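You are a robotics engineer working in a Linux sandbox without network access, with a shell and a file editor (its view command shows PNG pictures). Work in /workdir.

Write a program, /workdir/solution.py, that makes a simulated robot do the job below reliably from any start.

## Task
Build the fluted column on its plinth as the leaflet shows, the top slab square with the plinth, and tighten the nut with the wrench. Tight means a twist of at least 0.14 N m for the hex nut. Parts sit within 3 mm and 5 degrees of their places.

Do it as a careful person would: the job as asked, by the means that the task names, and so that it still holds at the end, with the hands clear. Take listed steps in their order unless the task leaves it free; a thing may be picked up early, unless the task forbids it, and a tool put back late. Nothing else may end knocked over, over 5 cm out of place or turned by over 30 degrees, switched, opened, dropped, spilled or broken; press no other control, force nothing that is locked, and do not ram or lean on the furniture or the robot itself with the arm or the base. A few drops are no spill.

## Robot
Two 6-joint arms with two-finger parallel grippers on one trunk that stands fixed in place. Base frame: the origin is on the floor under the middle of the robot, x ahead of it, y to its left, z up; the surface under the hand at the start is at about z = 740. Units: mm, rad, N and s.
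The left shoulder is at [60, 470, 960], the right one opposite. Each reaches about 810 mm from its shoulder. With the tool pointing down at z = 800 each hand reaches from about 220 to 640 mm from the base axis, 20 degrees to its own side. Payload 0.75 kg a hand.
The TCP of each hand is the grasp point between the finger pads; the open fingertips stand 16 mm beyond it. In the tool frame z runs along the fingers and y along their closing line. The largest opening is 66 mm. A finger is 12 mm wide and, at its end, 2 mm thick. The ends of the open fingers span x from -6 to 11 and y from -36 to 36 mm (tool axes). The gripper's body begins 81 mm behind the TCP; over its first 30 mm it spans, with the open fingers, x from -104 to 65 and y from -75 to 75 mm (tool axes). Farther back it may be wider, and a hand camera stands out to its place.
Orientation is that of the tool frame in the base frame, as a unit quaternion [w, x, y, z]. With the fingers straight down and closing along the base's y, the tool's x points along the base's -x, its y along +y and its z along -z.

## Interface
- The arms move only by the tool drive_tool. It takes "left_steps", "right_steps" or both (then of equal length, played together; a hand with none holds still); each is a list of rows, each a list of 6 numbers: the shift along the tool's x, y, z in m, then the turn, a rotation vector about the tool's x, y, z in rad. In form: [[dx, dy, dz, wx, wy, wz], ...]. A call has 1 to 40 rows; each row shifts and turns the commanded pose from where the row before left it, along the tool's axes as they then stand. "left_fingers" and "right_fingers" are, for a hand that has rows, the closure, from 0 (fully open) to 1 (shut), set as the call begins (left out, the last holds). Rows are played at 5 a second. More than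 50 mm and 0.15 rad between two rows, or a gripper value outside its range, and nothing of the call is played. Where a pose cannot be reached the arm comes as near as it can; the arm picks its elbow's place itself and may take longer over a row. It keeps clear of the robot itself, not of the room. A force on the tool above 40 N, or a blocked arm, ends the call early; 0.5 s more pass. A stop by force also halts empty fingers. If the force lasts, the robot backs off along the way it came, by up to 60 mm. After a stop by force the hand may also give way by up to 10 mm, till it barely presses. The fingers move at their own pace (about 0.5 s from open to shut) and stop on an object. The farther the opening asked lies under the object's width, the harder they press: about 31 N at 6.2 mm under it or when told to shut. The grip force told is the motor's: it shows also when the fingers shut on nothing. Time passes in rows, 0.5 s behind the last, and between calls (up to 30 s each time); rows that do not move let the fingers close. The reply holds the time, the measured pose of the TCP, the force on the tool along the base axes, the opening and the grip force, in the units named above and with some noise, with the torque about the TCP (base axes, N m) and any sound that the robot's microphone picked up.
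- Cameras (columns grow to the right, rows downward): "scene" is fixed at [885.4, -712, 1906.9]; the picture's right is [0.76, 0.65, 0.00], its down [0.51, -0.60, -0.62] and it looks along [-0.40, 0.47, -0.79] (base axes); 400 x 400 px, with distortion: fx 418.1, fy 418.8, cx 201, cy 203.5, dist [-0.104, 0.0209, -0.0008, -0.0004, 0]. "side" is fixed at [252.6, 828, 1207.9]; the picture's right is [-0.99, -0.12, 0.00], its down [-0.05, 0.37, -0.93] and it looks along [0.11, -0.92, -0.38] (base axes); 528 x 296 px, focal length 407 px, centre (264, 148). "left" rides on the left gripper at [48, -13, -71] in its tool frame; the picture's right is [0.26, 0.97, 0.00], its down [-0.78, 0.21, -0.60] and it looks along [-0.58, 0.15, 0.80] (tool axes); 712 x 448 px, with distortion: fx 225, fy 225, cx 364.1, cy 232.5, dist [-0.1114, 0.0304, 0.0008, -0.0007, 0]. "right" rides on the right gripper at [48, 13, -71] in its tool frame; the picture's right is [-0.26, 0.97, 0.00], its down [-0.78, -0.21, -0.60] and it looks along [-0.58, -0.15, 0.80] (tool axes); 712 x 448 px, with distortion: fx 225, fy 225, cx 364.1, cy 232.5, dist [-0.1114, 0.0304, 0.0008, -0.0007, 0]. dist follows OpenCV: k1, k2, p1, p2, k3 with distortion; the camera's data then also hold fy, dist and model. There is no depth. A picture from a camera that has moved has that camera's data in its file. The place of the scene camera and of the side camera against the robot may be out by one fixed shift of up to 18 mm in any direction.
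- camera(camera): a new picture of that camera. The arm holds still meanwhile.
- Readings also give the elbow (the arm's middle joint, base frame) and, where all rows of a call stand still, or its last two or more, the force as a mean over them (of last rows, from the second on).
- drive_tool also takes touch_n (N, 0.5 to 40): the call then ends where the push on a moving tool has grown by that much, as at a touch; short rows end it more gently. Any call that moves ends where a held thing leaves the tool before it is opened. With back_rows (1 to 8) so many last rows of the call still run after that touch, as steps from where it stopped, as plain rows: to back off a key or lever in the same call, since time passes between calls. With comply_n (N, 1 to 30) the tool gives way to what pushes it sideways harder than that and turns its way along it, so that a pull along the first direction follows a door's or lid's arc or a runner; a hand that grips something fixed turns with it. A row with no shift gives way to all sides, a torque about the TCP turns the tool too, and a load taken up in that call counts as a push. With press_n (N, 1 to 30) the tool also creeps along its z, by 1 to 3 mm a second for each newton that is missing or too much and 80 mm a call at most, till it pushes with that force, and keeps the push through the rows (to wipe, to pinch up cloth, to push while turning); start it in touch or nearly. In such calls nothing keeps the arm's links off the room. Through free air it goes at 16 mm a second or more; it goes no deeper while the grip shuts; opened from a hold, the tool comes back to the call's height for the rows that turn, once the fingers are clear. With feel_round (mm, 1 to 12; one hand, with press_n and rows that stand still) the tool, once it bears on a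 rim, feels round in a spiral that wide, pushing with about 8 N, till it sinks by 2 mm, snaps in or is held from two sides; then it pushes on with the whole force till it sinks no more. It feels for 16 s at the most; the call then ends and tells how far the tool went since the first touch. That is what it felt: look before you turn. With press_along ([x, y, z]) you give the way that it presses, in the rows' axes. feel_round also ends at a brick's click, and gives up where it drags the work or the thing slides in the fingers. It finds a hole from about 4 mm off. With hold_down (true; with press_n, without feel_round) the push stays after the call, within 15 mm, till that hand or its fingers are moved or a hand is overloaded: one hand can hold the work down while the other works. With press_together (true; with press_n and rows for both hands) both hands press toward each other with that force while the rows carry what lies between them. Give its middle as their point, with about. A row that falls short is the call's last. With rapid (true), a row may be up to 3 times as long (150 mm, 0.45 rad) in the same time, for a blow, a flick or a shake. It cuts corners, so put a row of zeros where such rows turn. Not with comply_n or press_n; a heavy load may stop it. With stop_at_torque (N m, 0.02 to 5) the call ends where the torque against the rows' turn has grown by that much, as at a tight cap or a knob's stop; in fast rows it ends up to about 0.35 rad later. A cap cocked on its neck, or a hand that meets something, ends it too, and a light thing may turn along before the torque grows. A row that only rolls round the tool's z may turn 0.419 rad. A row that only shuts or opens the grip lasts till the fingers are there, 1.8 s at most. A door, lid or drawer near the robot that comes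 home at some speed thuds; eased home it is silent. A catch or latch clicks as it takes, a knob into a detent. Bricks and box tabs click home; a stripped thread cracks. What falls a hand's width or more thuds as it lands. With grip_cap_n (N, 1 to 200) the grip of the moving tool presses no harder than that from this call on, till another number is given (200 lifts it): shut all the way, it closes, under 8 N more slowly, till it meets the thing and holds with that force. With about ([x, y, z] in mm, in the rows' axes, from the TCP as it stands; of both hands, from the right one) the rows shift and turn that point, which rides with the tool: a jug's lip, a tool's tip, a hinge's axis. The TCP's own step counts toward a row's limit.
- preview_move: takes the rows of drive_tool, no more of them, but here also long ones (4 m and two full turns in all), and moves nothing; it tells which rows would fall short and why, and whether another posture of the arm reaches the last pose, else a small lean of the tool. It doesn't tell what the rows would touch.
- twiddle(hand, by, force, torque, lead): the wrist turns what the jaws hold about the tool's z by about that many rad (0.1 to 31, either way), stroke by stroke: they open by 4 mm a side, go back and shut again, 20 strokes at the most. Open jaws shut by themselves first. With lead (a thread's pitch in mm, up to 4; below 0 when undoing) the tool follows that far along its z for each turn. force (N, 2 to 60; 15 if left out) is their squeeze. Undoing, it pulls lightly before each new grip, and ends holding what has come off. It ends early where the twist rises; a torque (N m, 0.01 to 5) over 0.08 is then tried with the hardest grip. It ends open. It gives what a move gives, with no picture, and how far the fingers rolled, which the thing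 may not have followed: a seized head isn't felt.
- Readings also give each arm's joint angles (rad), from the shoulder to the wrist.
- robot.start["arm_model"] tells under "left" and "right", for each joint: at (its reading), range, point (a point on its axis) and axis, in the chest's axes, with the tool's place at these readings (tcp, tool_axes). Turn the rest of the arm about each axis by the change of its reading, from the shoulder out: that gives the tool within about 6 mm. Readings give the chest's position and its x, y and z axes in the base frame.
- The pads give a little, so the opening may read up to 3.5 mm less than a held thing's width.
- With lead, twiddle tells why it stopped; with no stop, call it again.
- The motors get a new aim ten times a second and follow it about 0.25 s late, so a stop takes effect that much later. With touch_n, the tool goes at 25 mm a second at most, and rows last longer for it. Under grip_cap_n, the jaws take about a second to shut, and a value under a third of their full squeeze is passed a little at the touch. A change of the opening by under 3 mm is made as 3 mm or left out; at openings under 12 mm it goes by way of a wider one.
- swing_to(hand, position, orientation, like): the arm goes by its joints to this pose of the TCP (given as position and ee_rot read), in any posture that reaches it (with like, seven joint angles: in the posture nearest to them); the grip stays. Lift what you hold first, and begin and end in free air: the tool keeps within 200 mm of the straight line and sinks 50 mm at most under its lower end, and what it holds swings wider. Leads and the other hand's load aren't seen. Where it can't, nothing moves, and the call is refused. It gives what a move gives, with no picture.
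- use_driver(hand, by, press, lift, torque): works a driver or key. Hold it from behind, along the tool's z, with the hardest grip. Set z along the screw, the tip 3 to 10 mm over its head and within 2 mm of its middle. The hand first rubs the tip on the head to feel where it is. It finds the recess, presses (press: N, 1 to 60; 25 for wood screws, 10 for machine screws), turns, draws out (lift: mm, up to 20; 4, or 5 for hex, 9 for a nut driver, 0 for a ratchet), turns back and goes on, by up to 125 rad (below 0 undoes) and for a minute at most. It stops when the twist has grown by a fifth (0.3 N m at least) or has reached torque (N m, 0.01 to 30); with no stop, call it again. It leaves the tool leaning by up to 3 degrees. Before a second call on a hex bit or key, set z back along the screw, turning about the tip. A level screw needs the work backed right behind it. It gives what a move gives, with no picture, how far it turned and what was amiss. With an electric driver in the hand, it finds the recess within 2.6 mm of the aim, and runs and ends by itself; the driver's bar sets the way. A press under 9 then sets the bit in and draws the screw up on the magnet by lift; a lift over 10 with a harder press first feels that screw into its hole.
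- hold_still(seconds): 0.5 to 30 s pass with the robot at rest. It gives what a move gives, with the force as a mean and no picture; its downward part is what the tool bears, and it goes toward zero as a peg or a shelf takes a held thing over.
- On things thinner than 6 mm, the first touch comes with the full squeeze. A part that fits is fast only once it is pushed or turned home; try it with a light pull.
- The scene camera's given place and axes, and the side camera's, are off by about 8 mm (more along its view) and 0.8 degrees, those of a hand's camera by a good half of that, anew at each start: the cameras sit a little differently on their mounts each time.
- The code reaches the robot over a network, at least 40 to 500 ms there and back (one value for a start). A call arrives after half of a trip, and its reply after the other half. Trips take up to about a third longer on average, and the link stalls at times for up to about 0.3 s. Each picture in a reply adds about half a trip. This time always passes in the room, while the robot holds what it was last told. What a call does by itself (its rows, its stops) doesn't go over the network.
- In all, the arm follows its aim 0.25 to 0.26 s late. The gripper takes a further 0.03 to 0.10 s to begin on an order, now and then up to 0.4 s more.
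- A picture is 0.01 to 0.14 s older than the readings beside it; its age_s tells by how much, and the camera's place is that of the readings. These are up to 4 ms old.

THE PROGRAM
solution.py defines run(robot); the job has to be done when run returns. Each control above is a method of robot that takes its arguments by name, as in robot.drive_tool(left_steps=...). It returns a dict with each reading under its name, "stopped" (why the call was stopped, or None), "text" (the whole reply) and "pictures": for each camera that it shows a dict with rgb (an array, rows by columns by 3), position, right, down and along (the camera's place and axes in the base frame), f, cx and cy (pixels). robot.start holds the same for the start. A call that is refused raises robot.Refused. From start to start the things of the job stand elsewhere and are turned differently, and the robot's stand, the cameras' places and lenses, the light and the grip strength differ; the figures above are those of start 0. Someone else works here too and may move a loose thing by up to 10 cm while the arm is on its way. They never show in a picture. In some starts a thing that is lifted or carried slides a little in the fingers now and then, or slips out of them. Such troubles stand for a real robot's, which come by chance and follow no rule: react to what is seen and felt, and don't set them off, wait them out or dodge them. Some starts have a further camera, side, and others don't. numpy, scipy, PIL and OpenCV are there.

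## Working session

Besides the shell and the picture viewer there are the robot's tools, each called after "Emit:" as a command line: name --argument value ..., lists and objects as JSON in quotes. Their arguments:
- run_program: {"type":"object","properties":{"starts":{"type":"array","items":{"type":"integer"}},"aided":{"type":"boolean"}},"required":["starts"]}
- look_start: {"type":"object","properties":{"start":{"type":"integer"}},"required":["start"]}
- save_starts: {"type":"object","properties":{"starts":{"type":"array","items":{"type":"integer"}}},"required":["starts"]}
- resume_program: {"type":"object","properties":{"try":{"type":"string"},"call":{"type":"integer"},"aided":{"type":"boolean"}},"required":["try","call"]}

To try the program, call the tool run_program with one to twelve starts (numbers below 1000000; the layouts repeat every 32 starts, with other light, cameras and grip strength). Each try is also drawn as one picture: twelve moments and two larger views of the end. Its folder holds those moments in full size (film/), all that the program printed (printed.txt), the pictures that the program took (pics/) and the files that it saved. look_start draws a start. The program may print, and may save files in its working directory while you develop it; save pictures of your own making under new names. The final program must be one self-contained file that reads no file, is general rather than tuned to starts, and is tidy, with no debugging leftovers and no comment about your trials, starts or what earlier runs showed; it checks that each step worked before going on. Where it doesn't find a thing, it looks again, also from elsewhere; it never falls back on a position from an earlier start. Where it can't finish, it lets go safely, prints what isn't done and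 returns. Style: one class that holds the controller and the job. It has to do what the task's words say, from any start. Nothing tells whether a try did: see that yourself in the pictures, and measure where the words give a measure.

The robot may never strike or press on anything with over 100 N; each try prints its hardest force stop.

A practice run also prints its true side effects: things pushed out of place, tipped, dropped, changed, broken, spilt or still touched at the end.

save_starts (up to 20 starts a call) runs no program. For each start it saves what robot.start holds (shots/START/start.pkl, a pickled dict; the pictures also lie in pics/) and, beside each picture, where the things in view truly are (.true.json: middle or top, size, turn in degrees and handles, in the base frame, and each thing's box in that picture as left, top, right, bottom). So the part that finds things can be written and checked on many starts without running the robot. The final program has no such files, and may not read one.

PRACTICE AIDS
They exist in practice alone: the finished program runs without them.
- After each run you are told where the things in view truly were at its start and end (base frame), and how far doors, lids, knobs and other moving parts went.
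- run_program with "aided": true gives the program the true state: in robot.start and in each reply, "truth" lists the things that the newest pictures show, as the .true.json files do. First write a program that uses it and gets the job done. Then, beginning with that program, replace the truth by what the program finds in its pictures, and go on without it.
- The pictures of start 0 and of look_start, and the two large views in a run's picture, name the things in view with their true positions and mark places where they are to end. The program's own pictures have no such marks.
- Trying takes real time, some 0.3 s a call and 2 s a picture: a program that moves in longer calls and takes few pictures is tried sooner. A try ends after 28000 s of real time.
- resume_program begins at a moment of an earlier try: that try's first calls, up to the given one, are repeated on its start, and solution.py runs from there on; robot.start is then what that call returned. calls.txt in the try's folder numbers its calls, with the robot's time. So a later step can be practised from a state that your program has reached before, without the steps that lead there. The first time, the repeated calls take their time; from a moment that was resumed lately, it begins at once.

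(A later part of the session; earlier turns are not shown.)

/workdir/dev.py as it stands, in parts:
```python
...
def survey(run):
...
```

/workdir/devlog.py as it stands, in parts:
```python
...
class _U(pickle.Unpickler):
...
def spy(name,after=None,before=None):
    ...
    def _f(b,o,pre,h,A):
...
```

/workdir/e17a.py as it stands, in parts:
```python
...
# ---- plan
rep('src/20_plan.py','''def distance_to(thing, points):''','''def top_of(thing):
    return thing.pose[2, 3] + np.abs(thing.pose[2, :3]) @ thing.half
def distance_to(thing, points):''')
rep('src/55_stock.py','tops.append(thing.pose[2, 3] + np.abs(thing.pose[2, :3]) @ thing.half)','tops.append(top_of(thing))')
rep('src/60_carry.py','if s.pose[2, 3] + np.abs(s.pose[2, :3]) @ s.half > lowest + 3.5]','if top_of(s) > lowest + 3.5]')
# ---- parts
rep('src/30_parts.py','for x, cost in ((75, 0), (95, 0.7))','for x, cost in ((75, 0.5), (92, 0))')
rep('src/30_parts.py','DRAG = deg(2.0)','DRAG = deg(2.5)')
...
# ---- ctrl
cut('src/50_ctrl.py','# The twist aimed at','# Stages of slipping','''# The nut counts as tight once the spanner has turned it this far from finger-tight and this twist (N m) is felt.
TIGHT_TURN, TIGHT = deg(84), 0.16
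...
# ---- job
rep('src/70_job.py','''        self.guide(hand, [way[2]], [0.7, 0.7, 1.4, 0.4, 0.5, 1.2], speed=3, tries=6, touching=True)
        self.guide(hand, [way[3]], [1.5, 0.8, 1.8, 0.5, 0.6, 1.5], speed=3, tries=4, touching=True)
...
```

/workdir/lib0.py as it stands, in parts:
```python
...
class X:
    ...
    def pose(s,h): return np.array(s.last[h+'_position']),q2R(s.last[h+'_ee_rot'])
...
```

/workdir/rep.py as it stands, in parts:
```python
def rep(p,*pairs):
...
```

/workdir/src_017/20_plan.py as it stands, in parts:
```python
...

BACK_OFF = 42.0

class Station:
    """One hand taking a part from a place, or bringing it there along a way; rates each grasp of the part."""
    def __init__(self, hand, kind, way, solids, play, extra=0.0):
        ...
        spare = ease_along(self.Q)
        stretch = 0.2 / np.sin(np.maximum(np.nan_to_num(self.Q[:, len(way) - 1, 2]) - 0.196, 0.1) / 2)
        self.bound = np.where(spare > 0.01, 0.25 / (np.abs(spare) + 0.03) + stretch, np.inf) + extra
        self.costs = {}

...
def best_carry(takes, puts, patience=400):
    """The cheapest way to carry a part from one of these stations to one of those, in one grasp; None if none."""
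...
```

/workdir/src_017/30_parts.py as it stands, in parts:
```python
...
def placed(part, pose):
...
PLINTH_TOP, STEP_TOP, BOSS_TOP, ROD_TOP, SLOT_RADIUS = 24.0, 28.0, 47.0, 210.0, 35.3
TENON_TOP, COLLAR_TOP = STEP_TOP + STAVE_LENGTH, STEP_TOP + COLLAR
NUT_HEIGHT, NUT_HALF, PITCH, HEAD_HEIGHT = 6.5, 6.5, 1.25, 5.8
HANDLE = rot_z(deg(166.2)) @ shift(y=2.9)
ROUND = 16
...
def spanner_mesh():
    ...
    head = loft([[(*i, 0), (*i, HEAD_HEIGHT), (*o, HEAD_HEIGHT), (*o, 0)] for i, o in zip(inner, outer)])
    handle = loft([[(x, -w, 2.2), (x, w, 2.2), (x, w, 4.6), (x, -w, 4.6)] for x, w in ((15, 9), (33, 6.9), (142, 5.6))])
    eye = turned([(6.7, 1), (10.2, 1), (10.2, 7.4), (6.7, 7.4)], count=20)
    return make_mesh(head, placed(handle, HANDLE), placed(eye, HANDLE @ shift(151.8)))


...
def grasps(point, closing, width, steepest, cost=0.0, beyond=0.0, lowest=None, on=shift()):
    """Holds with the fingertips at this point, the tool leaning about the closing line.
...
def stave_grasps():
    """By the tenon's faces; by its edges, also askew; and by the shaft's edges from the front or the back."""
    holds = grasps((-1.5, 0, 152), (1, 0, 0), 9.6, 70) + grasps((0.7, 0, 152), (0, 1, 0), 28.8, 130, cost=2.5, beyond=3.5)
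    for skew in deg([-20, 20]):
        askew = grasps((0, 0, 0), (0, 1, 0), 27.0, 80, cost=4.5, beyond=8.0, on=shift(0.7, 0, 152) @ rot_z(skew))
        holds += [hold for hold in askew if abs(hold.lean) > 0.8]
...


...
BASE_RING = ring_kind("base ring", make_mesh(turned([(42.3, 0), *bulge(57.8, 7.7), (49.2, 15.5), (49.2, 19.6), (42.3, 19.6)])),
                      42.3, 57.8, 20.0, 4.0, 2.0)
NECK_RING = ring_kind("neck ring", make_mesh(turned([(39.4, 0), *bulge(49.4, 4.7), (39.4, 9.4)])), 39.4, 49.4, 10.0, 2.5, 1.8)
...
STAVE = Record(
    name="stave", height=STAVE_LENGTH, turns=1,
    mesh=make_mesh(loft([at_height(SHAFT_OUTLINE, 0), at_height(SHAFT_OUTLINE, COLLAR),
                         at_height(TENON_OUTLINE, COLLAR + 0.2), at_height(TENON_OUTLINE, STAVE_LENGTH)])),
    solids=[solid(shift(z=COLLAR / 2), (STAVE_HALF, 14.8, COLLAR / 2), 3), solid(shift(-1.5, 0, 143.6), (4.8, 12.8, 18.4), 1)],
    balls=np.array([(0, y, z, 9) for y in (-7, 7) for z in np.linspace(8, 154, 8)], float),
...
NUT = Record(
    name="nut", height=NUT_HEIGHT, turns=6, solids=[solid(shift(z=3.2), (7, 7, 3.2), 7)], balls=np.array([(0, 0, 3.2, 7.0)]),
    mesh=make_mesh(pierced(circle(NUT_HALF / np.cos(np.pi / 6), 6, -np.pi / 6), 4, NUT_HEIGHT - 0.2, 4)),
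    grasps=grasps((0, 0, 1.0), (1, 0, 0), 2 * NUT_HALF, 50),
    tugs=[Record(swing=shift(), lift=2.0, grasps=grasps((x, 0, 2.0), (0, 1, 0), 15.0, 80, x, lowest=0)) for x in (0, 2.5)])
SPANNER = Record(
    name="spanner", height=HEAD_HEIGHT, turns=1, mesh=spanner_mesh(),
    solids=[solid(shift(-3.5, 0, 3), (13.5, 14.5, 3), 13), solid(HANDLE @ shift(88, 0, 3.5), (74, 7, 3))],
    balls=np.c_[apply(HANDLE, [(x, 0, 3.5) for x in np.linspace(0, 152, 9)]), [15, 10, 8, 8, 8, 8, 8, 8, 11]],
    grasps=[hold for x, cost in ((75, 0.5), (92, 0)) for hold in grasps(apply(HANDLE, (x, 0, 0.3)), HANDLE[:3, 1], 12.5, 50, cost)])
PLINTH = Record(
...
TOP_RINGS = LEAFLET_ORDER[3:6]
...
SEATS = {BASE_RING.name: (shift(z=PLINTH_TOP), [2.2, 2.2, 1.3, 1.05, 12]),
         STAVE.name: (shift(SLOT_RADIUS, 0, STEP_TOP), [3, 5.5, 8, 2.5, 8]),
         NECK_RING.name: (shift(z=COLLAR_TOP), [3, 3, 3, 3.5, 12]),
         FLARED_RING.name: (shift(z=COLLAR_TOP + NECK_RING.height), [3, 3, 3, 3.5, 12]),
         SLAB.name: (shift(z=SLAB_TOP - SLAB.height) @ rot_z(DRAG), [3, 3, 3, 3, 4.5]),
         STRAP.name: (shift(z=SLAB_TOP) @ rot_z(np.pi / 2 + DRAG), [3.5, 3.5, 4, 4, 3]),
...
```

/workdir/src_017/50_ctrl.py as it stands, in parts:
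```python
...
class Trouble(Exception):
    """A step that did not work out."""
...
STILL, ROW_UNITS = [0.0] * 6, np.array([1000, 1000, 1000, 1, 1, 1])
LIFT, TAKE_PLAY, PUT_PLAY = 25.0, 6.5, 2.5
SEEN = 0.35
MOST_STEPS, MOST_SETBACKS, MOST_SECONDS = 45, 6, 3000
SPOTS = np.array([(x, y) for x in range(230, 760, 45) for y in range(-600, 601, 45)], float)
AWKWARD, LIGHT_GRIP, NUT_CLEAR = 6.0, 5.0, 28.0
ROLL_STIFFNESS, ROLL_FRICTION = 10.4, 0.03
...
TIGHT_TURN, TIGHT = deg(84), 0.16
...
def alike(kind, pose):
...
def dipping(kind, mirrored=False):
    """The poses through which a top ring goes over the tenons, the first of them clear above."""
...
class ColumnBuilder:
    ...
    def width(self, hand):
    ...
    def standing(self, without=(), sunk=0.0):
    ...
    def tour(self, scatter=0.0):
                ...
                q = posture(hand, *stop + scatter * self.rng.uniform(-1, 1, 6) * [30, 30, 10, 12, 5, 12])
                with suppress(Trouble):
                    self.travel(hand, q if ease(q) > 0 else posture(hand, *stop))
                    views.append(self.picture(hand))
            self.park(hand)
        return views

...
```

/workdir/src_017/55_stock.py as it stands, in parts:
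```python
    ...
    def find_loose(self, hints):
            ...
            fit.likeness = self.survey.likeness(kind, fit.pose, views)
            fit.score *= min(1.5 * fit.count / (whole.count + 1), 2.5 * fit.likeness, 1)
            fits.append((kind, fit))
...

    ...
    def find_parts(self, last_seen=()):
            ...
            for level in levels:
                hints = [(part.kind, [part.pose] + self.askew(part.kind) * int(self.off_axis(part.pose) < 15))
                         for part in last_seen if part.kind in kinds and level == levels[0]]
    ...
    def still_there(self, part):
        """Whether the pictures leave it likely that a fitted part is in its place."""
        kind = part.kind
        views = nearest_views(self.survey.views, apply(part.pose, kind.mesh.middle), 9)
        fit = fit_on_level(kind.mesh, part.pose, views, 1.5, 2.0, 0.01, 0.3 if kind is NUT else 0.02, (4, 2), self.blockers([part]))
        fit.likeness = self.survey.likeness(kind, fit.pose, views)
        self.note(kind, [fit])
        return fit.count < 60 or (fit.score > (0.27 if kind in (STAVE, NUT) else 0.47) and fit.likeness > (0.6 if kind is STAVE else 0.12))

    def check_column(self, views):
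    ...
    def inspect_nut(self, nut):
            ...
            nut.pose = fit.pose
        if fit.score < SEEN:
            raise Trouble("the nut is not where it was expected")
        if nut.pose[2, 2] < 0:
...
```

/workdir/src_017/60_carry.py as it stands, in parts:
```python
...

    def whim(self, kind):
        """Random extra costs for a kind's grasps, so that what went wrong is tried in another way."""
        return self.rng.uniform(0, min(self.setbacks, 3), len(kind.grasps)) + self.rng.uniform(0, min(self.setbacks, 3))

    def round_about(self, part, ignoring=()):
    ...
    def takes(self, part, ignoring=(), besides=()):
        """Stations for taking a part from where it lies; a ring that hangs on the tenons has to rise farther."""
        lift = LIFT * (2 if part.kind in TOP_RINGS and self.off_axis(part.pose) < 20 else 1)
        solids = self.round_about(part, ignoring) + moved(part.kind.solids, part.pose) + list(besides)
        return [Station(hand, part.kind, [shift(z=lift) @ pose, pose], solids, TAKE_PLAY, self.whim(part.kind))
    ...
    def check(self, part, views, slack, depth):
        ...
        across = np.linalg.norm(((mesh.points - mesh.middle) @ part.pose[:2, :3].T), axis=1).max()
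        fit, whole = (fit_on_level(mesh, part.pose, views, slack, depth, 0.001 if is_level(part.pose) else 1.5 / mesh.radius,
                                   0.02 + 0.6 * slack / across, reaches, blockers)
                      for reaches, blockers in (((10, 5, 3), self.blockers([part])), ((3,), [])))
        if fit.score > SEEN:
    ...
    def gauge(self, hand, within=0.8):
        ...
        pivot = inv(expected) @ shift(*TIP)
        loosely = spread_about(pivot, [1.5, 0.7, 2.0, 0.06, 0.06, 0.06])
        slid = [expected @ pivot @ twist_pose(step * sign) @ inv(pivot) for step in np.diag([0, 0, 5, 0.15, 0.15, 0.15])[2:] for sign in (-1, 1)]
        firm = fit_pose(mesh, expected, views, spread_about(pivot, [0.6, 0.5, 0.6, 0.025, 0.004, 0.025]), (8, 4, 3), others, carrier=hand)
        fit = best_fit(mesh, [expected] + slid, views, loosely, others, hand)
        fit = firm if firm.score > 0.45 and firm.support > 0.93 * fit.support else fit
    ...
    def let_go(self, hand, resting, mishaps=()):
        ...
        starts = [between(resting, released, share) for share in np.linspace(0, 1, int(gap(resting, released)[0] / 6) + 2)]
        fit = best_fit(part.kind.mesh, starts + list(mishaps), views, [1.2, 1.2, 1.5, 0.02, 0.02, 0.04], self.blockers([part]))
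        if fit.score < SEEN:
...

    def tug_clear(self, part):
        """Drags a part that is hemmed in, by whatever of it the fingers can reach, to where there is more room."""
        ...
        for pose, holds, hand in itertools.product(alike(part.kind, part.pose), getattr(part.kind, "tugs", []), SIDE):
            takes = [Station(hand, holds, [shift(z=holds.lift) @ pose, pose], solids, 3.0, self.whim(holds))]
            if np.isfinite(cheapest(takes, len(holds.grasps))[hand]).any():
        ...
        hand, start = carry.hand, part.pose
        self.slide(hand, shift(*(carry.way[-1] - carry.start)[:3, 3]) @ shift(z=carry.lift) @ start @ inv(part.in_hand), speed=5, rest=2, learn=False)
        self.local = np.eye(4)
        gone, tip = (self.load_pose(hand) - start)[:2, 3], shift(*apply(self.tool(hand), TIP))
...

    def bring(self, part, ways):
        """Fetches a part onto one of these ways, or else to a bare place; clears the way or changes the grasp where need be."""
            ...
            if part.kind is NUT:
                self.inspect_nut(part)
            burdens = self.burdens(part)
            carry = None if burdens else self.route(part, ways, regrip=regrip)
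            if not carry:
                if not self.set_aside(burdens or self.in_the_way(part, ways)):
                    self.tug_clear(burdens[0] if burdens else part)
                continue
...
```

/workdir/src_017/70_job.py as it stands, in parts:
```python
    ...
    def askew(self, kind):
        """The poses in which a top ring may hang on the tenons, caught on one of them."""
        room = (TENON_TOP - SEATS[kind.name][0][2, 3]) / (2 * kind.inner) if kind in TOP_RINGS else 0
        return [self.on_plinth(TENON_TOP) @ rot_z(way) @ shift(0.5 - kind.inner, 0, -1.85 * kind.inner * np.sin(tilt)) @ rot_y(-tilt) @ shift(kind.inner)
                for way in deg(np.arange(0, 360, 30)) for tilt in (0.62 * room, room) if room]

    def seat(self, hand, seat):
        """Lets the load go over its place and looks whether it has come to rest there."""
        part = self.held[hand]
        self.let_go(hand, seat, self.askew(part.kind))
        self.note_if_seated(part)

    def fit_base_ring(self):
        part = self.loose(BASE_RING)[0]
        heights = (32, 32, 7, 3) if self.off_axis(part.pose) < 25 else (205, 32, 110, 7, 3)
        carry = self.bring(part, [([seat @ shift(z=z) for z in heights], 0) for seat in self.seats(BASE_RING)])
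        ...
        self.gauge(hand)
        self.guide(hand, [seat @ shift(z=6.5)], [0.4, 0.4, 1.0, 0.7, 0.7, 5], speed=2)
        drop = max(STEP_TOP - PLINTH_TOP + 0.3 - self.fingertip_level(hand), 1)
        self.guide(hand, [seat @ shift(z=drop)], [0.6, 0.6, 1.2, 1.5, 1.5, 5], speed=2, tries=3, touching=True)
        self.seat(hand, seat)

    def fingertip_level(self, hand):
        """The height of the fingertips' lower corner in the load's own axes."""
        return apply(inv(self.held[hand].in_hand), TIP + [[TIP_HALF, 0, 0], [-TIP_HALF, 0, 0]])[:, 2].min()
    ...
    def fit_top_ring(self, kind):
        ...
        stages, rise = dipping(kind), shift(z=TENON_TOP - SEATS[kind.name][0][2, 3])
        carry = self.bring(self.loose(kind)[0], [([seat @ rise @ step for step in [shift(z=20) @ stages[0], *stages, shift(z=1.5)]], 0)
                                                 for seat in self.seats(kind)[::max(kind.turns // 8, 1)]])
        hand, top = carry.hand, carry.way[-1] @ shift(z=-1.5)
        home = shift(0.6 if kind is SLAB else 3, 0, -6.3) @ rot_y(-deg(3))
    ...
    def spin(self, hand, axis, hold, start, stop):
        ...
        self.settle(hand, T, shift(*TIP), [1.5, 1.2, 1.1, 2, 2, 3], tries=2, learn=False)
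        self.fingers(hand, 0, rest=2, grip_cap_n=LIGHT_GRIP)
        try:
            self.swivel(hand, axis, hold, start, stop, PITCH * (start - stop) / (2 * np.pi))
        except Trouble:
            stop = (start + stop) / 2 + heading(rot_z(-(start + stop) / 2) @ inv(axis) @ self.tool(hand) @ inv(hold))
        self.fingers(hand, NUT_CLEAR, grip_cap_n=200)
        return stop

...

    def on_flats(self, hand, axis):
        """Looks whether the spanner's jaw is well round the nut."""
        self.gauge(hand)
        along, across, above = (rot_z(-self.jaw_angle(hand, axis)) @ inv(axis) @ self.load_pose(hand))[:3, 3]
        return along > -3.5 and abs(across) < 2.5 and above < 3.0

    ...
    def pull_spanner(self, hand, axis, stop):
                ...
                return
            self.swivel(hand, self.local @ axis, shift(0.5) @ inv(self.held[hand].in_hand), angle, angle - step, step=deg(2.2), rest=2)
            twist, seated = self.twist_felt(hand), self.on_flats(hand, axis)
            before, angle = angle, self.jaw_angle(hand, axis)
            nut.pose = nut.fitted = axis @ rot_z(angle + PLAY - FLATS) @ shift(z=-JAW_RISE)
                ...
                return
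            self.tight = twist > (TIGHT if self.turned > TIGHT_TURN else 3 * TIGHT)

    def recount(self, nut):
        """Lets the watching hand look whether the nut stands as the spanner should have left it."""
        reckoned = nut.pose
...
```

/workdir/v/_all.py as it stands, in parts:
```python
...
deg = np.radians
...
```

```bash
cd /workdir; cat rep.py; cat > e18.py <<'EOF'
from rep import *
# spanner shape
rep('src/30_parts.py','''    handle = loft([[(x, -w, 2.2), (x, w, 2.2), (x, w, 4.6), (x, -w, 4.6)] for x, w in ((15, 9), (33, 6.9), (142, 5.6))])
    eye = turned([(6.7, 1), (10.2, 1), (10.2, 7.4), (6.7, 7.4)], count=20)
    return make_mesh(head, placed(handle, HANDLE), placed(eye, HANDLE @ shift(151.8)))''','''    handle = loft([[(x, half * y, HEAD_HEIGHT / 2 + 1.5 * z) for y, z in circle(1, 12)]
                   for x, half in ((15, 8.7), (33, 6.85), (85, 5.65), (125, 5.3), (142, 6.1))])
    eye = turned([(7.35, -1.8), (10.1, -1.8), (10.1, 7.6), (7.35, 7.6)], count=20)
    return make_mesh(head, placed(handle, HANDLE), placed(eye, HANDLE @ shift(151.15, -0.25)))''')
rep('src/30_parts.py','HANDLE = rot_z(deg(166.2)) @ shift(y=2.9)','HANDLE = rot_z(deg(166.2)) @ shift(y=3.25)')
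rep('src/30_parts.py','apply(HANDLE, (x, 0, 0.3))','apply(HANDLE, (x, 0, -1.0))')
# stave grasps
rep('src/30_parts.py','28.8, 130, cost=2.5,','28.8, 130, cost=7.5,')
rep('src/30_parts.py','27.0, 80, cost=4.5,','27.0, 80, cost=9.5,')
rep('src/30_parts.py','[3, 5.5, 8, 2.5, 8]','[3, 5.5, 8, 2.5, 11]')
# a stretched arm is poor at setting things in place
rep('src/20_plan.py','''        stretch = 0.2 / np.sin(np.maximum(np.nan_to_num(self.Q[:, len(way) - 1, 2]) - 0.196, 0.1) / 2)
''','''        elbow = np.nan_to_num(self.Q[:, len(way) - 1, 2])
        stretch = 0.2 / np.sin(np.maximum(elbow - 0.196, 0.1) / 2) + (play <= PUT_PLAY) * np.maximum(deg(45) - elbow, 0) / deg(3)
''')
rep('src/20_plan.py','BACK_OFF = 42.0','BACK_OFF, LIFT, TAKE_PLAY, PUT_PLAY = 42.0, 25.0, 6.5, 2.5')
rep('src/50_ctrl.py','LIFT, TAKE_PLAY, PUT_PLAY = 25.0, 6.5, 2.5\n','')
# gauge
rep('src/60_carry.py','''        loosely = spread_about(pivot, [1.5, 0.7, 2.0, 0.06, 0.06, 0.06])
        slid = [expected @ pivot @ twist_pose(step * sign) @ inv(pivot) for step in np.diag([0, 0, 5, 0.15, 0.15, 0.15])[2:] for sign in (-1, 1)]
        firm = fit_pose(mesh, expected, views, spread_about(pivot, [0.6, 0.5, 0.6, 0.025, 0.004, 0.025]), (8, 4, 3), others, carrier=hand)
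''','''        give = np.array([1, 1, 1, 0.12, 1, 0.4]) if part.kind is SPANNER else np.ones(6)
        loosely, firmly = (spread_about(pivot, give * spread) for spread in ([1.5, 0.7, 2.0, 0.06, 0.06, 0.06], [0.6, 0.5, 0.6, 0.025, 0.004, 0.025]))
        firm = fit_pose(mesh, expected, views, firmly, (8, 4, 3), others, carrier=hand)
        slips = [twist_pose(step * sign) for step in np.diag(give * [0, 0, 5, 0.15, 0.15, 0.15])[2:] for sign in (-1, 1)]
        slips += [rot_y(angle * sign) for angle in np.arange(0.3, 1.0, 0.15) for sign in (-1, 1) if firm.score < SEEN]
        slid = [expected @ pivot @ slip @ inv(pivot) for slip in slips]
''')
rep('src/60_carry.py','''        fit, whole = (fit_on_level(mesh, part.pose, views, slack, depth, 0.001 if is_level(part.pose) else 1.5 / mesh.radius,
                                   0.02 + 0.6 * slack / across, reaches, blockers)
''','''        tilt = 0.001 if is_level(part.pose) and part.kind is not SPANNER else 1.5 / mesh.radius
        fit, whole = (fit_on_level(mesh, part.pose, views, slack, depth, tilt, 0.02 + 0.6 * slack / across, reaches, blockers)
''')
# whims and tugs
rep('src/60_carry.py','''    def whim(self, kind):
        """Random extra costs for a kind's grasps, so that what went wrong is tried in another way."""
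        return self.rng.uniform(0, min(self.setbacks, 3), len(kind.grasps)) + self.rng.uniform(0, min(self.setbacks, 3))
''','''    def whim(self, kind, attempt=0):
        """Random extra costs for a kind's grasps, so that what went wrong is tried in another way."""
        most = min(self.setbacks + attempt, 3)
        return self.rng.uniform(0, most, len(kind.grasps)) + self.rng.uniform(0, most)
''')
rep('src/60_carry.py','def tug_clear(self, part):','def tug_clear(self, part, attempt):')
rep('src/60_carry.py','solids, 3.0, self.whim(holds))]','solids, 3.0, self.whim(holds, attempt))]')
rep('src/60_carry.py','self.tug_clear(burdens[0] if burdens else part)','self.tug_clear(burdens[0] if burdens else part, attempt)')
rep('src/60_carry.py','''        self.slide(hand, shift(*(carry.way[-1] - carry.start)[:3, 3]) @ shift(z=carry.lift) @ start @ inv(part.in_hand), speed=5, rest=2, learn=False)
''','''        holding = shift(z=carry.lift) @ start @ inv(part.in_hand)
        self.slide(hand, holding, shift(*(carry.way[-1] - carry.start)[:3, 3]) @ holding, speed=5, rest=2, learn=False)
''')
# a ring that hangs
rep('src/60_carry.py','''        lift = LIFT * (2 if part.kind in TOP_RINGS and self.off_axis(part.pose) < 20 else 1)
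''','''        lift, lowest = LIFT, apply(part.pose, part.kind.mesh.points)[:, 2].min()
        if part.kind in TOP_RINGS and self.off_axis(part.pose) < HANGING and lowest > self.on_plinth(COLLAR_TOP / 2)[2, 3]:
            lift = self.on_plinth(ROD_TOP)[2, 3] - lowest
''')
rep('src/50_ctrl.py','AWKWARD, LIGHT_GRIP, NUT_CLEAR = 6.0, 5.0, 28.0','AWKWARD, LIGHT_GRIP, NUT_CLEAR, HANGING = 6.0, 5.0, 28.0, 35.0')
rep('src/55_stock.py','int(self.off_axis(part.pose) < 15)','int(self.off_axis(part.pose) < HANGING)')
rep('src/70_job.py','''        """The poses in which a top ring may hang on the tenons, caught on one of them."""
        room = (TENON_TOP - SEATS[kind.name][0][2, 3]) / (2 * kind.inner) if kind in TOP_RINGS else 0
        return [self.on_plinth(TENON_TOP) @ rot_z(way) @ shift(0.5 - kind.inner, 0, -1.85 * kind.inner * np.sin(tilt)) @ rot_y(-tilt) @ shift(kind.inner)
                for way in deg(np.arange(0, 360, 30)) for tilt in (0.62 * room, room) if room]
''','''        """The poses in which a top ring may hang on the tenons: caught on one of them, or with its low side down along the shaft."""
        if kind not in TOP_RINGS:
            return []
        room = (TENON_TOP - SEATS[kind.name][0][2, 3]) / (2 * kind.inner)
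        hanging = [shift(0.5 - kind.inner, 0, -1.85 * kind.inner * np.sin(tilt)) @ rot_y(-tilt) @ shift(kind.inner) for tilt in (0.62 * room, room)]
        hanging += [shift(-out, 0, -down) @ rot_y(-deg(tilt)) for out, down, tilt in ((10, 14, 37), (17, 19, 50)) if kind is NECK_RING]
        return [self.on_plinth(TENON_TOP) @ rot_z(way) @ pose for way in deg(np.arange(0, 360, 30)) for pose in hanging]
''')
rep('src/70_job.py','''        """Lets the load go over its place and looks whether it has come to rest there."""
        part = self.held[hand]
        self.let_go(hand, seat, self.askew(part.kind))
        self.note_if_seated(part)
''','''        """Lets the load go over its place and looks whether it has come to rest there; if it seems not, also from the side."""
        part = self.held[hand]
        mesh, mishaps = part.kind.mesh, self.askew(part.kind)
        self.let_go(hand, seat, mishaps)
        self.note_if_seated(part)
        if part.fitted is None:
            views = self.look_round(apply(seat, (0, 0, part.kind.height)), 110 + mesh.radius, 2, (15, 45))
            fit = best_fit(mesh, [seat, part.pose] + mishaps, [self.aligned(view) for view in views], AT_REST, self.blockers([part]))
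            if fit.score < SEEN:
                raise Trouble(f"the {part.kind.name} did not stay where it was put")
            part.pose = fit.pose
            self.note_if_seated(part)
''')
rep('src/60_carry.py','views, [1.2, 1.2, 1.5, 0.02, 0.02, 0.04], self','views, AT_REST, self')
rep('src/50_ctrl.py','SEEN = 0.35\n','SEEN, AT_REST = 0.35, [1.2, 1.2, 1.5, 0.02, 0.02, 0.04]\n')
# base ring
rep('src/70_job.py','''    def fit_base_ring(self):
''','''    def fit_base_ring(self):
        """Hooks the ring's far side behind the plinth's step, draws it snug and lets the near side down."""
''')
rep('src/70_job.py','''        self.guide(hand, [seat @ shift(z=6.5)], [0.4, 0.4, 1.0, 0.7, 0.7, 5], speed=2)
        drop = max(STEP_TOP - PLINTH_TOP + 0.3 - self.fingertip_level(hand), 1)
        self.guide(hand, [seat @ shift(z=drop)], [0.6, 0.6, 1.2, 1.5, 1.5, 5], speed=2, tries=3, touching=True)
''','''        drop = max(STEP_TOP - PLINTH_TOP + 0.3 - self.fingertip_level(hand), 1)
        above, hooked, snug, down = (seat @ shift(BASE_RING.inner + x, 0, z) @ rot_y(-deg(tilt)) @ shift(-BASE_RING.inner)
                                     for x, z, tilt in ((-1.2, 9.5, 3), (-1.2, 6.5, 3.3), (1.2, 5.5, 3), (1.0, drop, 1.2)))
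        self.guide(hand, [above], [0.7, 0.4, 1.0, 0.7, 0.7, 5], speed=2)
        self.guide(hand, [hooked, snug, down], [1.0, 0.7, 1.2, 1.2, 1.2, 5], speed=1.5, tries=3, touching=True)
''')
# top rings: both ways of rolling have to be in reach
rep('src/70_job.py','''        carry = self.bring(self.loose(kind)[0], [([seat @ rise @ step for step in [shift(z=20) @ stages[0], *stages, shift(z=1.5)]], 0)
                                                 for seat in self.seats(kind)[::max(kind.turns // 8, 1)]])
''','''        way = [shift(z=20) @ stages[0], *stages, *dipping(kind, mirrored=True)[2:-2], shift(z=1.5)]
        carry = self.bring(self.loose(kind)[0], [([seat @ rise @ step for step in way], 0)
                                                 for seat in self.seats(kind)[::max(kind.turns // 8, 1)]])
''')
# the nut
rep('src/70_job.py','''        self.fingers(hand, 0, rest=2, grip_cap_n=LIGHT_GRIP)
        try:
''','''        try:
            self.fingers(hand, 0, rest=2, grip_cap_n=LIGHT_GRIP)
''')
rep('src/70_job.py','''        self.fingers(hand, NUT_CLEAR, grip_cap_n=200)
        return stop''','''        with suppress(Trouble):
            self.fingers(hand, NUT_CLEAR, grip_cap_n=200)
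        if self.width(hand) < NUT_CLEAR - 6:
            self.fingers(hand, NUT_CLEAR, rest=3, grip_cap_n=200)
        return stop''')
rep('src/55_stock.py','''        kind = part.kind
        views = nearest_views(self.survey.views, apply(part.pose, kind.mesh.middle), 9)
''','''        kind = part.kind
        if kind is NUT and part.pose[2, 3] < self.on_plinth(ROD_TOP - NUT_HEIGHT)[2, 3]:
            return True
        views = nearest_views(self.survey.views, apply(part.pose, kind.mesh.middle), 9)
''')
rep('src/55_stock.py','''        return fit.count < 60 or (fit.score > (0.27 if kind in (STAVE, NUT) else 0.47) and fit.likeness > (0.6 if kind is STAVE else 0.12))
''','''        return (fit.count < 60 or (kind is NUT and fit.score > 0.5)
                or (fit.score > (0.27 if kind in (STAVE, NUT) else 0.47) and fit.likeness > (0.6 if kind is STAVE else 0.12)))
''')
rep('src/55_stock.py','2.5 * fit.likeness, 1)','2.5 * fit.likeness + 0.4 * (kind is NUT), 1)')
rep('src/55_stock.py','''        if fit.score < SEEN:
            raise Trouble("the nut is not where it was expected")''','''        if fit.score < 0.42:
            raise Trouble("the nut is not where it was expected")''')
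rep('src/60_carry.py','''    def bring(self, part, ways):''','''    def lay_flat(self, nut):
        """Pinches a nut that leans or stands on edge across its tilt, and lets it down level on a bare place; False if no hand can."""
        points, axis = apply(nut.pose, NUT.mesh.points), nut.pose[:3, 2]
        foot = inv(nut.pose) @ shift(*points.mean(0)[:2], points[:, 2].min()) @ rot_z(np.arctan2(axis[1], axis[0]))
        holds = Record(grasps=[hold for x in (0, -2.5, 2.5) for hold in grasps((x, 0, 2.5), (0, 1, 0), 14.0, 50, abs(x), lowest=1.5, on=foot)])
        takes = [Station(hand, holds, [shift(z=LIFT) @ nut.pose, nut.pose], self.round_about(nut), 5.0, self.whim(holds)) for hand in SIDE]
        solids = self.standing([nut])
        puts = [Station(hand, holds, [shift(z=LIFT) @ pose, pose], solids, TAKE_PLAY, cramped + np.linalg.norm(spot[:2, 3] - nut.pose[:2, 3]) / 100)
                for spot, cramped in self.free_spots(nut, np.eye(4), 170)[::2] for pose in alike(NUT, shift(z=8) @ spot) for hand in SIDE]
        carry = best_carry(takes, puts)
        if not carry:
            return False
        self.take(nut, carry)
        hand, (above, release) = carry.hand, carry.way
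        self.travel(hand, inverse(hand, above @ inv(nut.in_hand)))
        self.slide(hand, release @ inv(nut.in_hand), speed=4, rest=2)
        self.local = np.eye(4)
        with suppress(Trouble):
            self.let_go(hand, shift(z=-8) @ release)
        return True

    def bring(self, part, ways):''')
rep('src/60_carry.py','''                self.inspect_nut(part)
''','''                self.inspect_nut(part)
                if part.pose[2, 2] < 0.94 and self.off_axis(part.pose) > 65 and self.lay_flat(part):
                    continue
''')
# the spanner's pull
rep('src/70_job.py','''    def on_flats(self, hand, axis):
        """Looks whether the spanner's jaw is well round the nut."""''','''    def on_flats(self, hand, axis, within=2.5):
        """Looks whether the spanner's jaw is round the nut, to within about so many mm."""''')
rep('src/70_job.py','return along > -3.5 and abs(across) < 2.5 and above < 3.0','return along > -within - 1 and abs(across) < within and above < 1.8 + within / 2')
rep('src/70_job.py','''            self.swivel(hand, self.local @ axis, shift(0.5) @ inv(self.held[hand].in_hand), angle, angle - step, step=deg(2.2), rest=2)
            twist, seated = self.twist_felt(hand), self.on_flats(hand, axis)
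''','''            with suppress(Trouble):
                self.swivel(hand, self.local @ axis, shift(0.5) @ inv(self.held[hand].in_hand), angle, angle - step, step=deg(2.2), rest=2)
            twist, seated = self.twist_felt(hand), self.on_flats(hand, axis, 4.0)
''')
rep('src/70_job.py','''            self.tight = twist > (TIGHT if self.turned > TIGHT_TURN else 3 * TIGHT)
''','''            self.tight = twist > (TIGHT if self.turned > TIGHT_TURN else 3 * TIGHT)
            if before - angle < deg(2):
                return
''')
EOF
python3 e18.py; grep -n "lambda\|spy(" devlog.py | cut -c1-220; cat mk.sh
```

```text
def rep(p,*pairs):
    s=open(p).read()
    for a,b in zip(pairs[::2],pairs[1::2]):
        assert s.count(a)==1,(p,a,s.count(a));s=s.replace(a,b)
    open(p,'w').write(s)
def cut(p,a,b,new):
    s=open(p).read();assert s.count(a)==1,(p,a,s.count(a));i=s.index(a);j=s.index(b,i) if b else len(s);open(p,'w').write(s[:i]+new+s[j:])
56:def spy(name,after=None,before=None):
73:    t=min(L,key=lambda t:np.linalg.norm(t['centre']-c));return 'TRUE c%s yaw %s tilt %s'%(np.array(t['centre'])-c,t['yaw'],t['tilt'])
82:    f=open('log.txt','w');globals()['print']=lambda *a,**k:builtins.print(*a,file=f,flush=True)
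85:    spy('picture',_shot);spy('play',_pl_after,_pl_before);spy('track',None,_tr_before)
86:    spy('take',lambda b,o,pre,p,c,**k:'%s %s w%.1f lean %.0f cost %.1f width %.1f at %s'%(p.kind.name,c.hand,c.grasp.width,np.degrees(c.grasp.lean),c.cost,b.width(c.hand),p.pose[:3,3].round()))
87:    spy('check',lambda b,o,pre,p,*a,**k:'%s score %.2f n%d moved %s'%(p.kind.name,o.score,o.count,six(inv(pre)@o.pose).round(1)),lambda b,p,*a,**k:p.pose)
88:    spy('gauge',lambda b,o,pre,h,*a,**k:'score %.2f n%d doubt %s moved %s local %s'%(o.score,o.count,o.doubt[:3].round(1),six(inv(pre)@o.pose).round(1),(apply(b.local,b.tool(h)[:3,3])-b.tool(h)[:3,3]).round(1)),lambda
89:    spy('guide',lambda b,o,pre,h,P,*a,**k:'z%.1f calls %d off %s F%s'%(P[-1][2,3]-b.plinth.pose[2,3],b.robot.n-pre,(-o*[1,1,1,57.3,57.3,57.3]).round(1),np.round(b.reply[h+'_contact_force'])),lambda b,*a,**k:b.robot.n)
90:    spy('spot_nut',lambda b,o,pre,p,v:'z%.2f behind %.0f %s'%(p.pose[2,3]-b.plinth.pose[2,3]-STRAP_TOP,np.degrees(o),tr(b,NUT)))
91:    spy('twist_felt',lambda b,o,pre,h:'%.2f turned %.0f w%.1f'%(o,np.degrees(b.turned),b.width(h)))
96:    spy('watch',_w)
100:    spy('on_flats',_f);spy('recount',lambda b,o,pre,p:'turned %.0f tight %s strap %s'%(np.degrees(b.turned),b.tight,tr(b,STRAP)))
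101:    spy('plan_strokes',lambda b,o,pre,p:'%s lean %.0f sweep %.0f cost %.1f'%(o.hand,np.degrees(o.grasp.lean),np.degrees(o.sweep),o.cost))
102:    spy('let_go',lambda b,o,pre,h,P,*a:'off %s %s'%(six(inv(P)@pre.pose).round(1),true_rel(b,pre)),lambda b,h,*a:b.held[h])
106:    t=min(L,key=lambda t:np.linalg.norm(t['centre']-c));P=apply(inv(b.G),b.plinth.pose[:3,3]);d=np.array(t['centre'])-P.round()
124:    if t: b.G=b.plinth.pose@inv(min(alike(PLINTH,truth_pose(t)),key=lambda T:abs(heading(T))))
130:    spy('find_workplace',_workplace);spy('advance',None,_adv);spy('take_stock',lambda b,o,pre,v:'%d views '%len(v)+stock_text(b))
131:    spy('inspect_nut',lambda b,o,pre,p:'score %.2f n%d tilt %.0f z %.1f %s'%(o.score,o.count,np.degrees(np.arccos(min(1,p.pose[2,2]))),p.pose[2,3]-b.table,true_near(b,p)))
132:    spy('tug_clear',lambda b,o,pre,p:p.kind.name);spy('set_aside',lambda b,o,pre,g:'%s %s'%([p.kind.name for p in g],o));spy('free_hand',lambda b,o,pre,h:h)
#!/bin/bash
# mk.sh "starts A" "starts B" : two dry runs side by side, from the neck ring on unless ALL=1
timeout 560 python3 t65.py $1 > v/m1.txt 2>&1 &
sleep 3; timeout 560 python3 t65.py $2 > v/m2.txt 2>&1; wait
if [ -n "$ALL" ]; then cat v/m1.txt v/m2.txt | cut -c1-${W:-420}; else cat v/m1.txt v/m2.txt | sed -E 's/^([0-9]+ \[[^]]*\]).*\| NR/\1 NR/; s/\[The column is built and its nut is tight.\]/OK/' | cut -c1-${W:-330}; fi
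```

```bash
cd /workdir; python3 - <<'EOF'
from rep import *
rep('devlog.py',"spy('tug_clear',lambda b,o,pre,p:p.kind.name)","spy('tug_clear',lambda b,o,pre,p,*a:p.kind.name);spy('lay_flat',lambda b,o,pre,p:'%s'%o)")
rep('devlog.py',"spy('on_flats',_f)","spy('on_flats',lambda b,o,pre,h,ax,*a:_f(b,o,pre,h,ax))")
rep('src/60_carry.py','lift = self.on_plinth(ROD_TOP)[2, 3] - lowest','lift = self.on_plinth(ROD_TOP + 6)[2, 3] - lowest')
EOF
sed -n 1,56p devlog.py; sed -n 92,100p devlog.py; cat x17.py
```

```text
import pickle,time,traceback
np.set_printoptions(precision=2,suppress=True,linewidth=170)
class OutOfTime(BaseException): pass
class Counted:
    cap=1e9
    def __init__(s,robot,n=0): s._r=robot;s.n=n;s.start=robot.start;s.Refused=robot.Refused;s.truth=robot.start.get('truth');s.t=robot.start.get('t',0);s.seen={t['name']:t for t in s.truth or []}
    def __getattr__(s,k):
        f=getattr(s._r,k)
        def g(**a):
            if s.t>s.cap: raise OutOfTime()
            s.n+=1;o=f(**a);s.t=o.get('t',s.t)
            if o.get('stopped') or any('out of reach' in k or 'fall short' in k for k in o): print('   !! call',s.n,k,o.get('stopped'),[k_+': '+str(o[k_])[:150] for k_ in o if 'reach' in k_ or 'short' in k_])
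            for k_ in o:
                if 'sound' in k_ or 'heard' in k_: print('   ~~ call',s.n,k_,o[k_])
            if 'truth' in o and o.get('pictures'):
                s.truth=o['truth']
                for t in s.truth: s.seen[t['name']]=t
            return o
        return g
def pack(views): return [{k:x for k,x in v.__dict__.items() if k not in('tones','clear')} for v in views]

import glob
KIND={'fluted stave':STAVE,'base ring':BASE_RING,'thin neck ring':NECK_RING,'flared ring':FLARED_RING,'square top slab':SLAB,'steel strap':STRAP,'hex nut':NUT,'spanner':SPANNER,'column plinth':PLINTH}
LEAF={0:(607,-260,-7),4:(740,-200,0),38:(700,-275,1),45:(660,-85,5),52:(620,-270,3),63:(700,-140,-3)}
def truth_pose(t):
    k=KIND[t['name']];T=shift(*t['centre'][:2],t['foot_top_z'][0])@rot_z(deg(t['yaw']))
    if k is PLINTH: T=T@rot_z(np.pi/2)
    if k is SPANNER: T=T@shift(76.5,2,1)@rot_z(deg(13.8))
    if k is STAVE and t['tilt']>45: T=shift(*t['centre'])@rot_z(deg(t['yaw']))@rot_y(-np.pi/2)@shift(z=-81)
    return T
def fixtures_for(P,leaf=None):
    x,y,a=leaf or (P[0,3]+200,P[1,3]-220,0)
    return [Part(BOARD,P@shift(-155,30)),Part(RACK,P@shift(-30,240)),Part(LEAFLET,shift(x,y,P[2,3])@rot_z(deg(a))@shift(97))]
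KINDS={k.name:k for k in [*KIND.values(),BOARD,RACK,LEAFLET]};KINDS['unseen']=UNSEEN;UNSEEN.name='unseen'
class _P(pickle.Pickler):
    def persistent_id(s,o): return o.name if isinstance(o,Record) and any(o is k for k in KINDS.values()) else None
class _U(pickle.Unpickler):
    def persistent_load(s,n): return KINDS[n]
def _mk(cls,d):
    o=cls.__new__(cls);o.__dict__.update(d);return o
def save(b,name=None,**extra):
    d={k:v for k,v in b.__dict__.items() if k not in('robot','reply','parts','held','plinth','lost','fixtures','survey') and not callable(v)}
    for k in 'parts','lost','fixtures': d['_'+k]=[dict(p.__dict__) for p in getattr(b,k)]
    d['_held']={h:b.parts.index(p) if p else None for h,p in b.held.items()};d['_stand']=dict(STAND)
    d['_survey']=b.survey and dict(b.survey.__dict__,views=[],layers={},inland=b.survey.inland.astype(np.float16))
    d['_reply']={k:v for k,v in b.reply.items() if k!='pictures'};d['_n']=b.robot.n;d['_extra']=extra
    _P(open(name or 'ck_%d.pkl'%b.robot.n,'wb')).dump(d)
def load(robot,path):
    d=_U(open(path,'rb')).load();n=d.pop('_n');r=Counted(robot,n) if robot else None;b=ColumnBuilder.__new__(ColumnBuilder);b.robot=r
    for k in 'parts','lost','fixtures': setattr(b,k,[_mk(Part,p) for p in d.pop('_'+k)])
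    b.held={h:None if i is None else b.parts[i] for h,i in d.pop('_held').items()};STAND.update(d.pop('_stand'))
    S=d.pop('_survey');b.survey=S and _mk(Survey,dict(S,inland=S['inland'].astype(float)))
    b.plinth=next((p for p in b.parts if p.kind is PLINTH),None);b.reply=d.pop('_reply');b.extra=d.pop('_extra');b.__dict__.update(d);return b
def six(T): return pose_twist(T)*[1,1,1,57.3,57.3,57.3]
def spy(name,after=None,before=None):
    def _w(b,o,pre,h,P,e):
        if not b.watcher: return 'NO WATCHER'
        d=(b.tool(b.watcher)@MOUNT[b.watcher])[:3,3]-P[-1][:3,3];own=(b.tool(h)@MOUNT[h])[:3,3]-P[-1][:3,3]
        return 'dist %.0f elev %.0f az-own %.0f'%(np.linalg.norm(d),np.degrees(np.arcsin(unit(d)[2])),np.degrees(wrap(np.arctan2(d[1],d[0])-np.arctan2(own[1],own[0]),2*np.pi)))
    spy('watch',_w)
    def _f(b,o,pre,h,A):
        a=b.jaw_angle(h,A);J=rot_z(-a)@inv(A)@b.load_pose(h);r=np.degrees(wrap(heading(b.load_pose(h))-np.arctan2(*(A[:3,3]-SHOULDER[h])[1::-1]),2*np.pi))
        return '%s jaw %s radial%+.0f yaw %.0f nut %s slab %s'%(o,six(J).round(1)[:5],r,np.degrees(heading(b.load_pose(h))),tr(b,NUT),tr(b,SLAB))
    spy('on_flats',lambda b,o,pre,h,ax,*a:_f(b,o,pre,h,ax));spy('recount',lambda b,o,pre,p:'turned %.0f tight %s strap %s'%(np.degrees(b.turned),b.tight,tr(b,STRAP)))
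def run(robot):
    r=Counted(robot);r.cap=2200;b=ColumnBuilder(r);b.G=np.eye(4);job_spies();print(os.getcwd())
    guarded(b,b.build)
```

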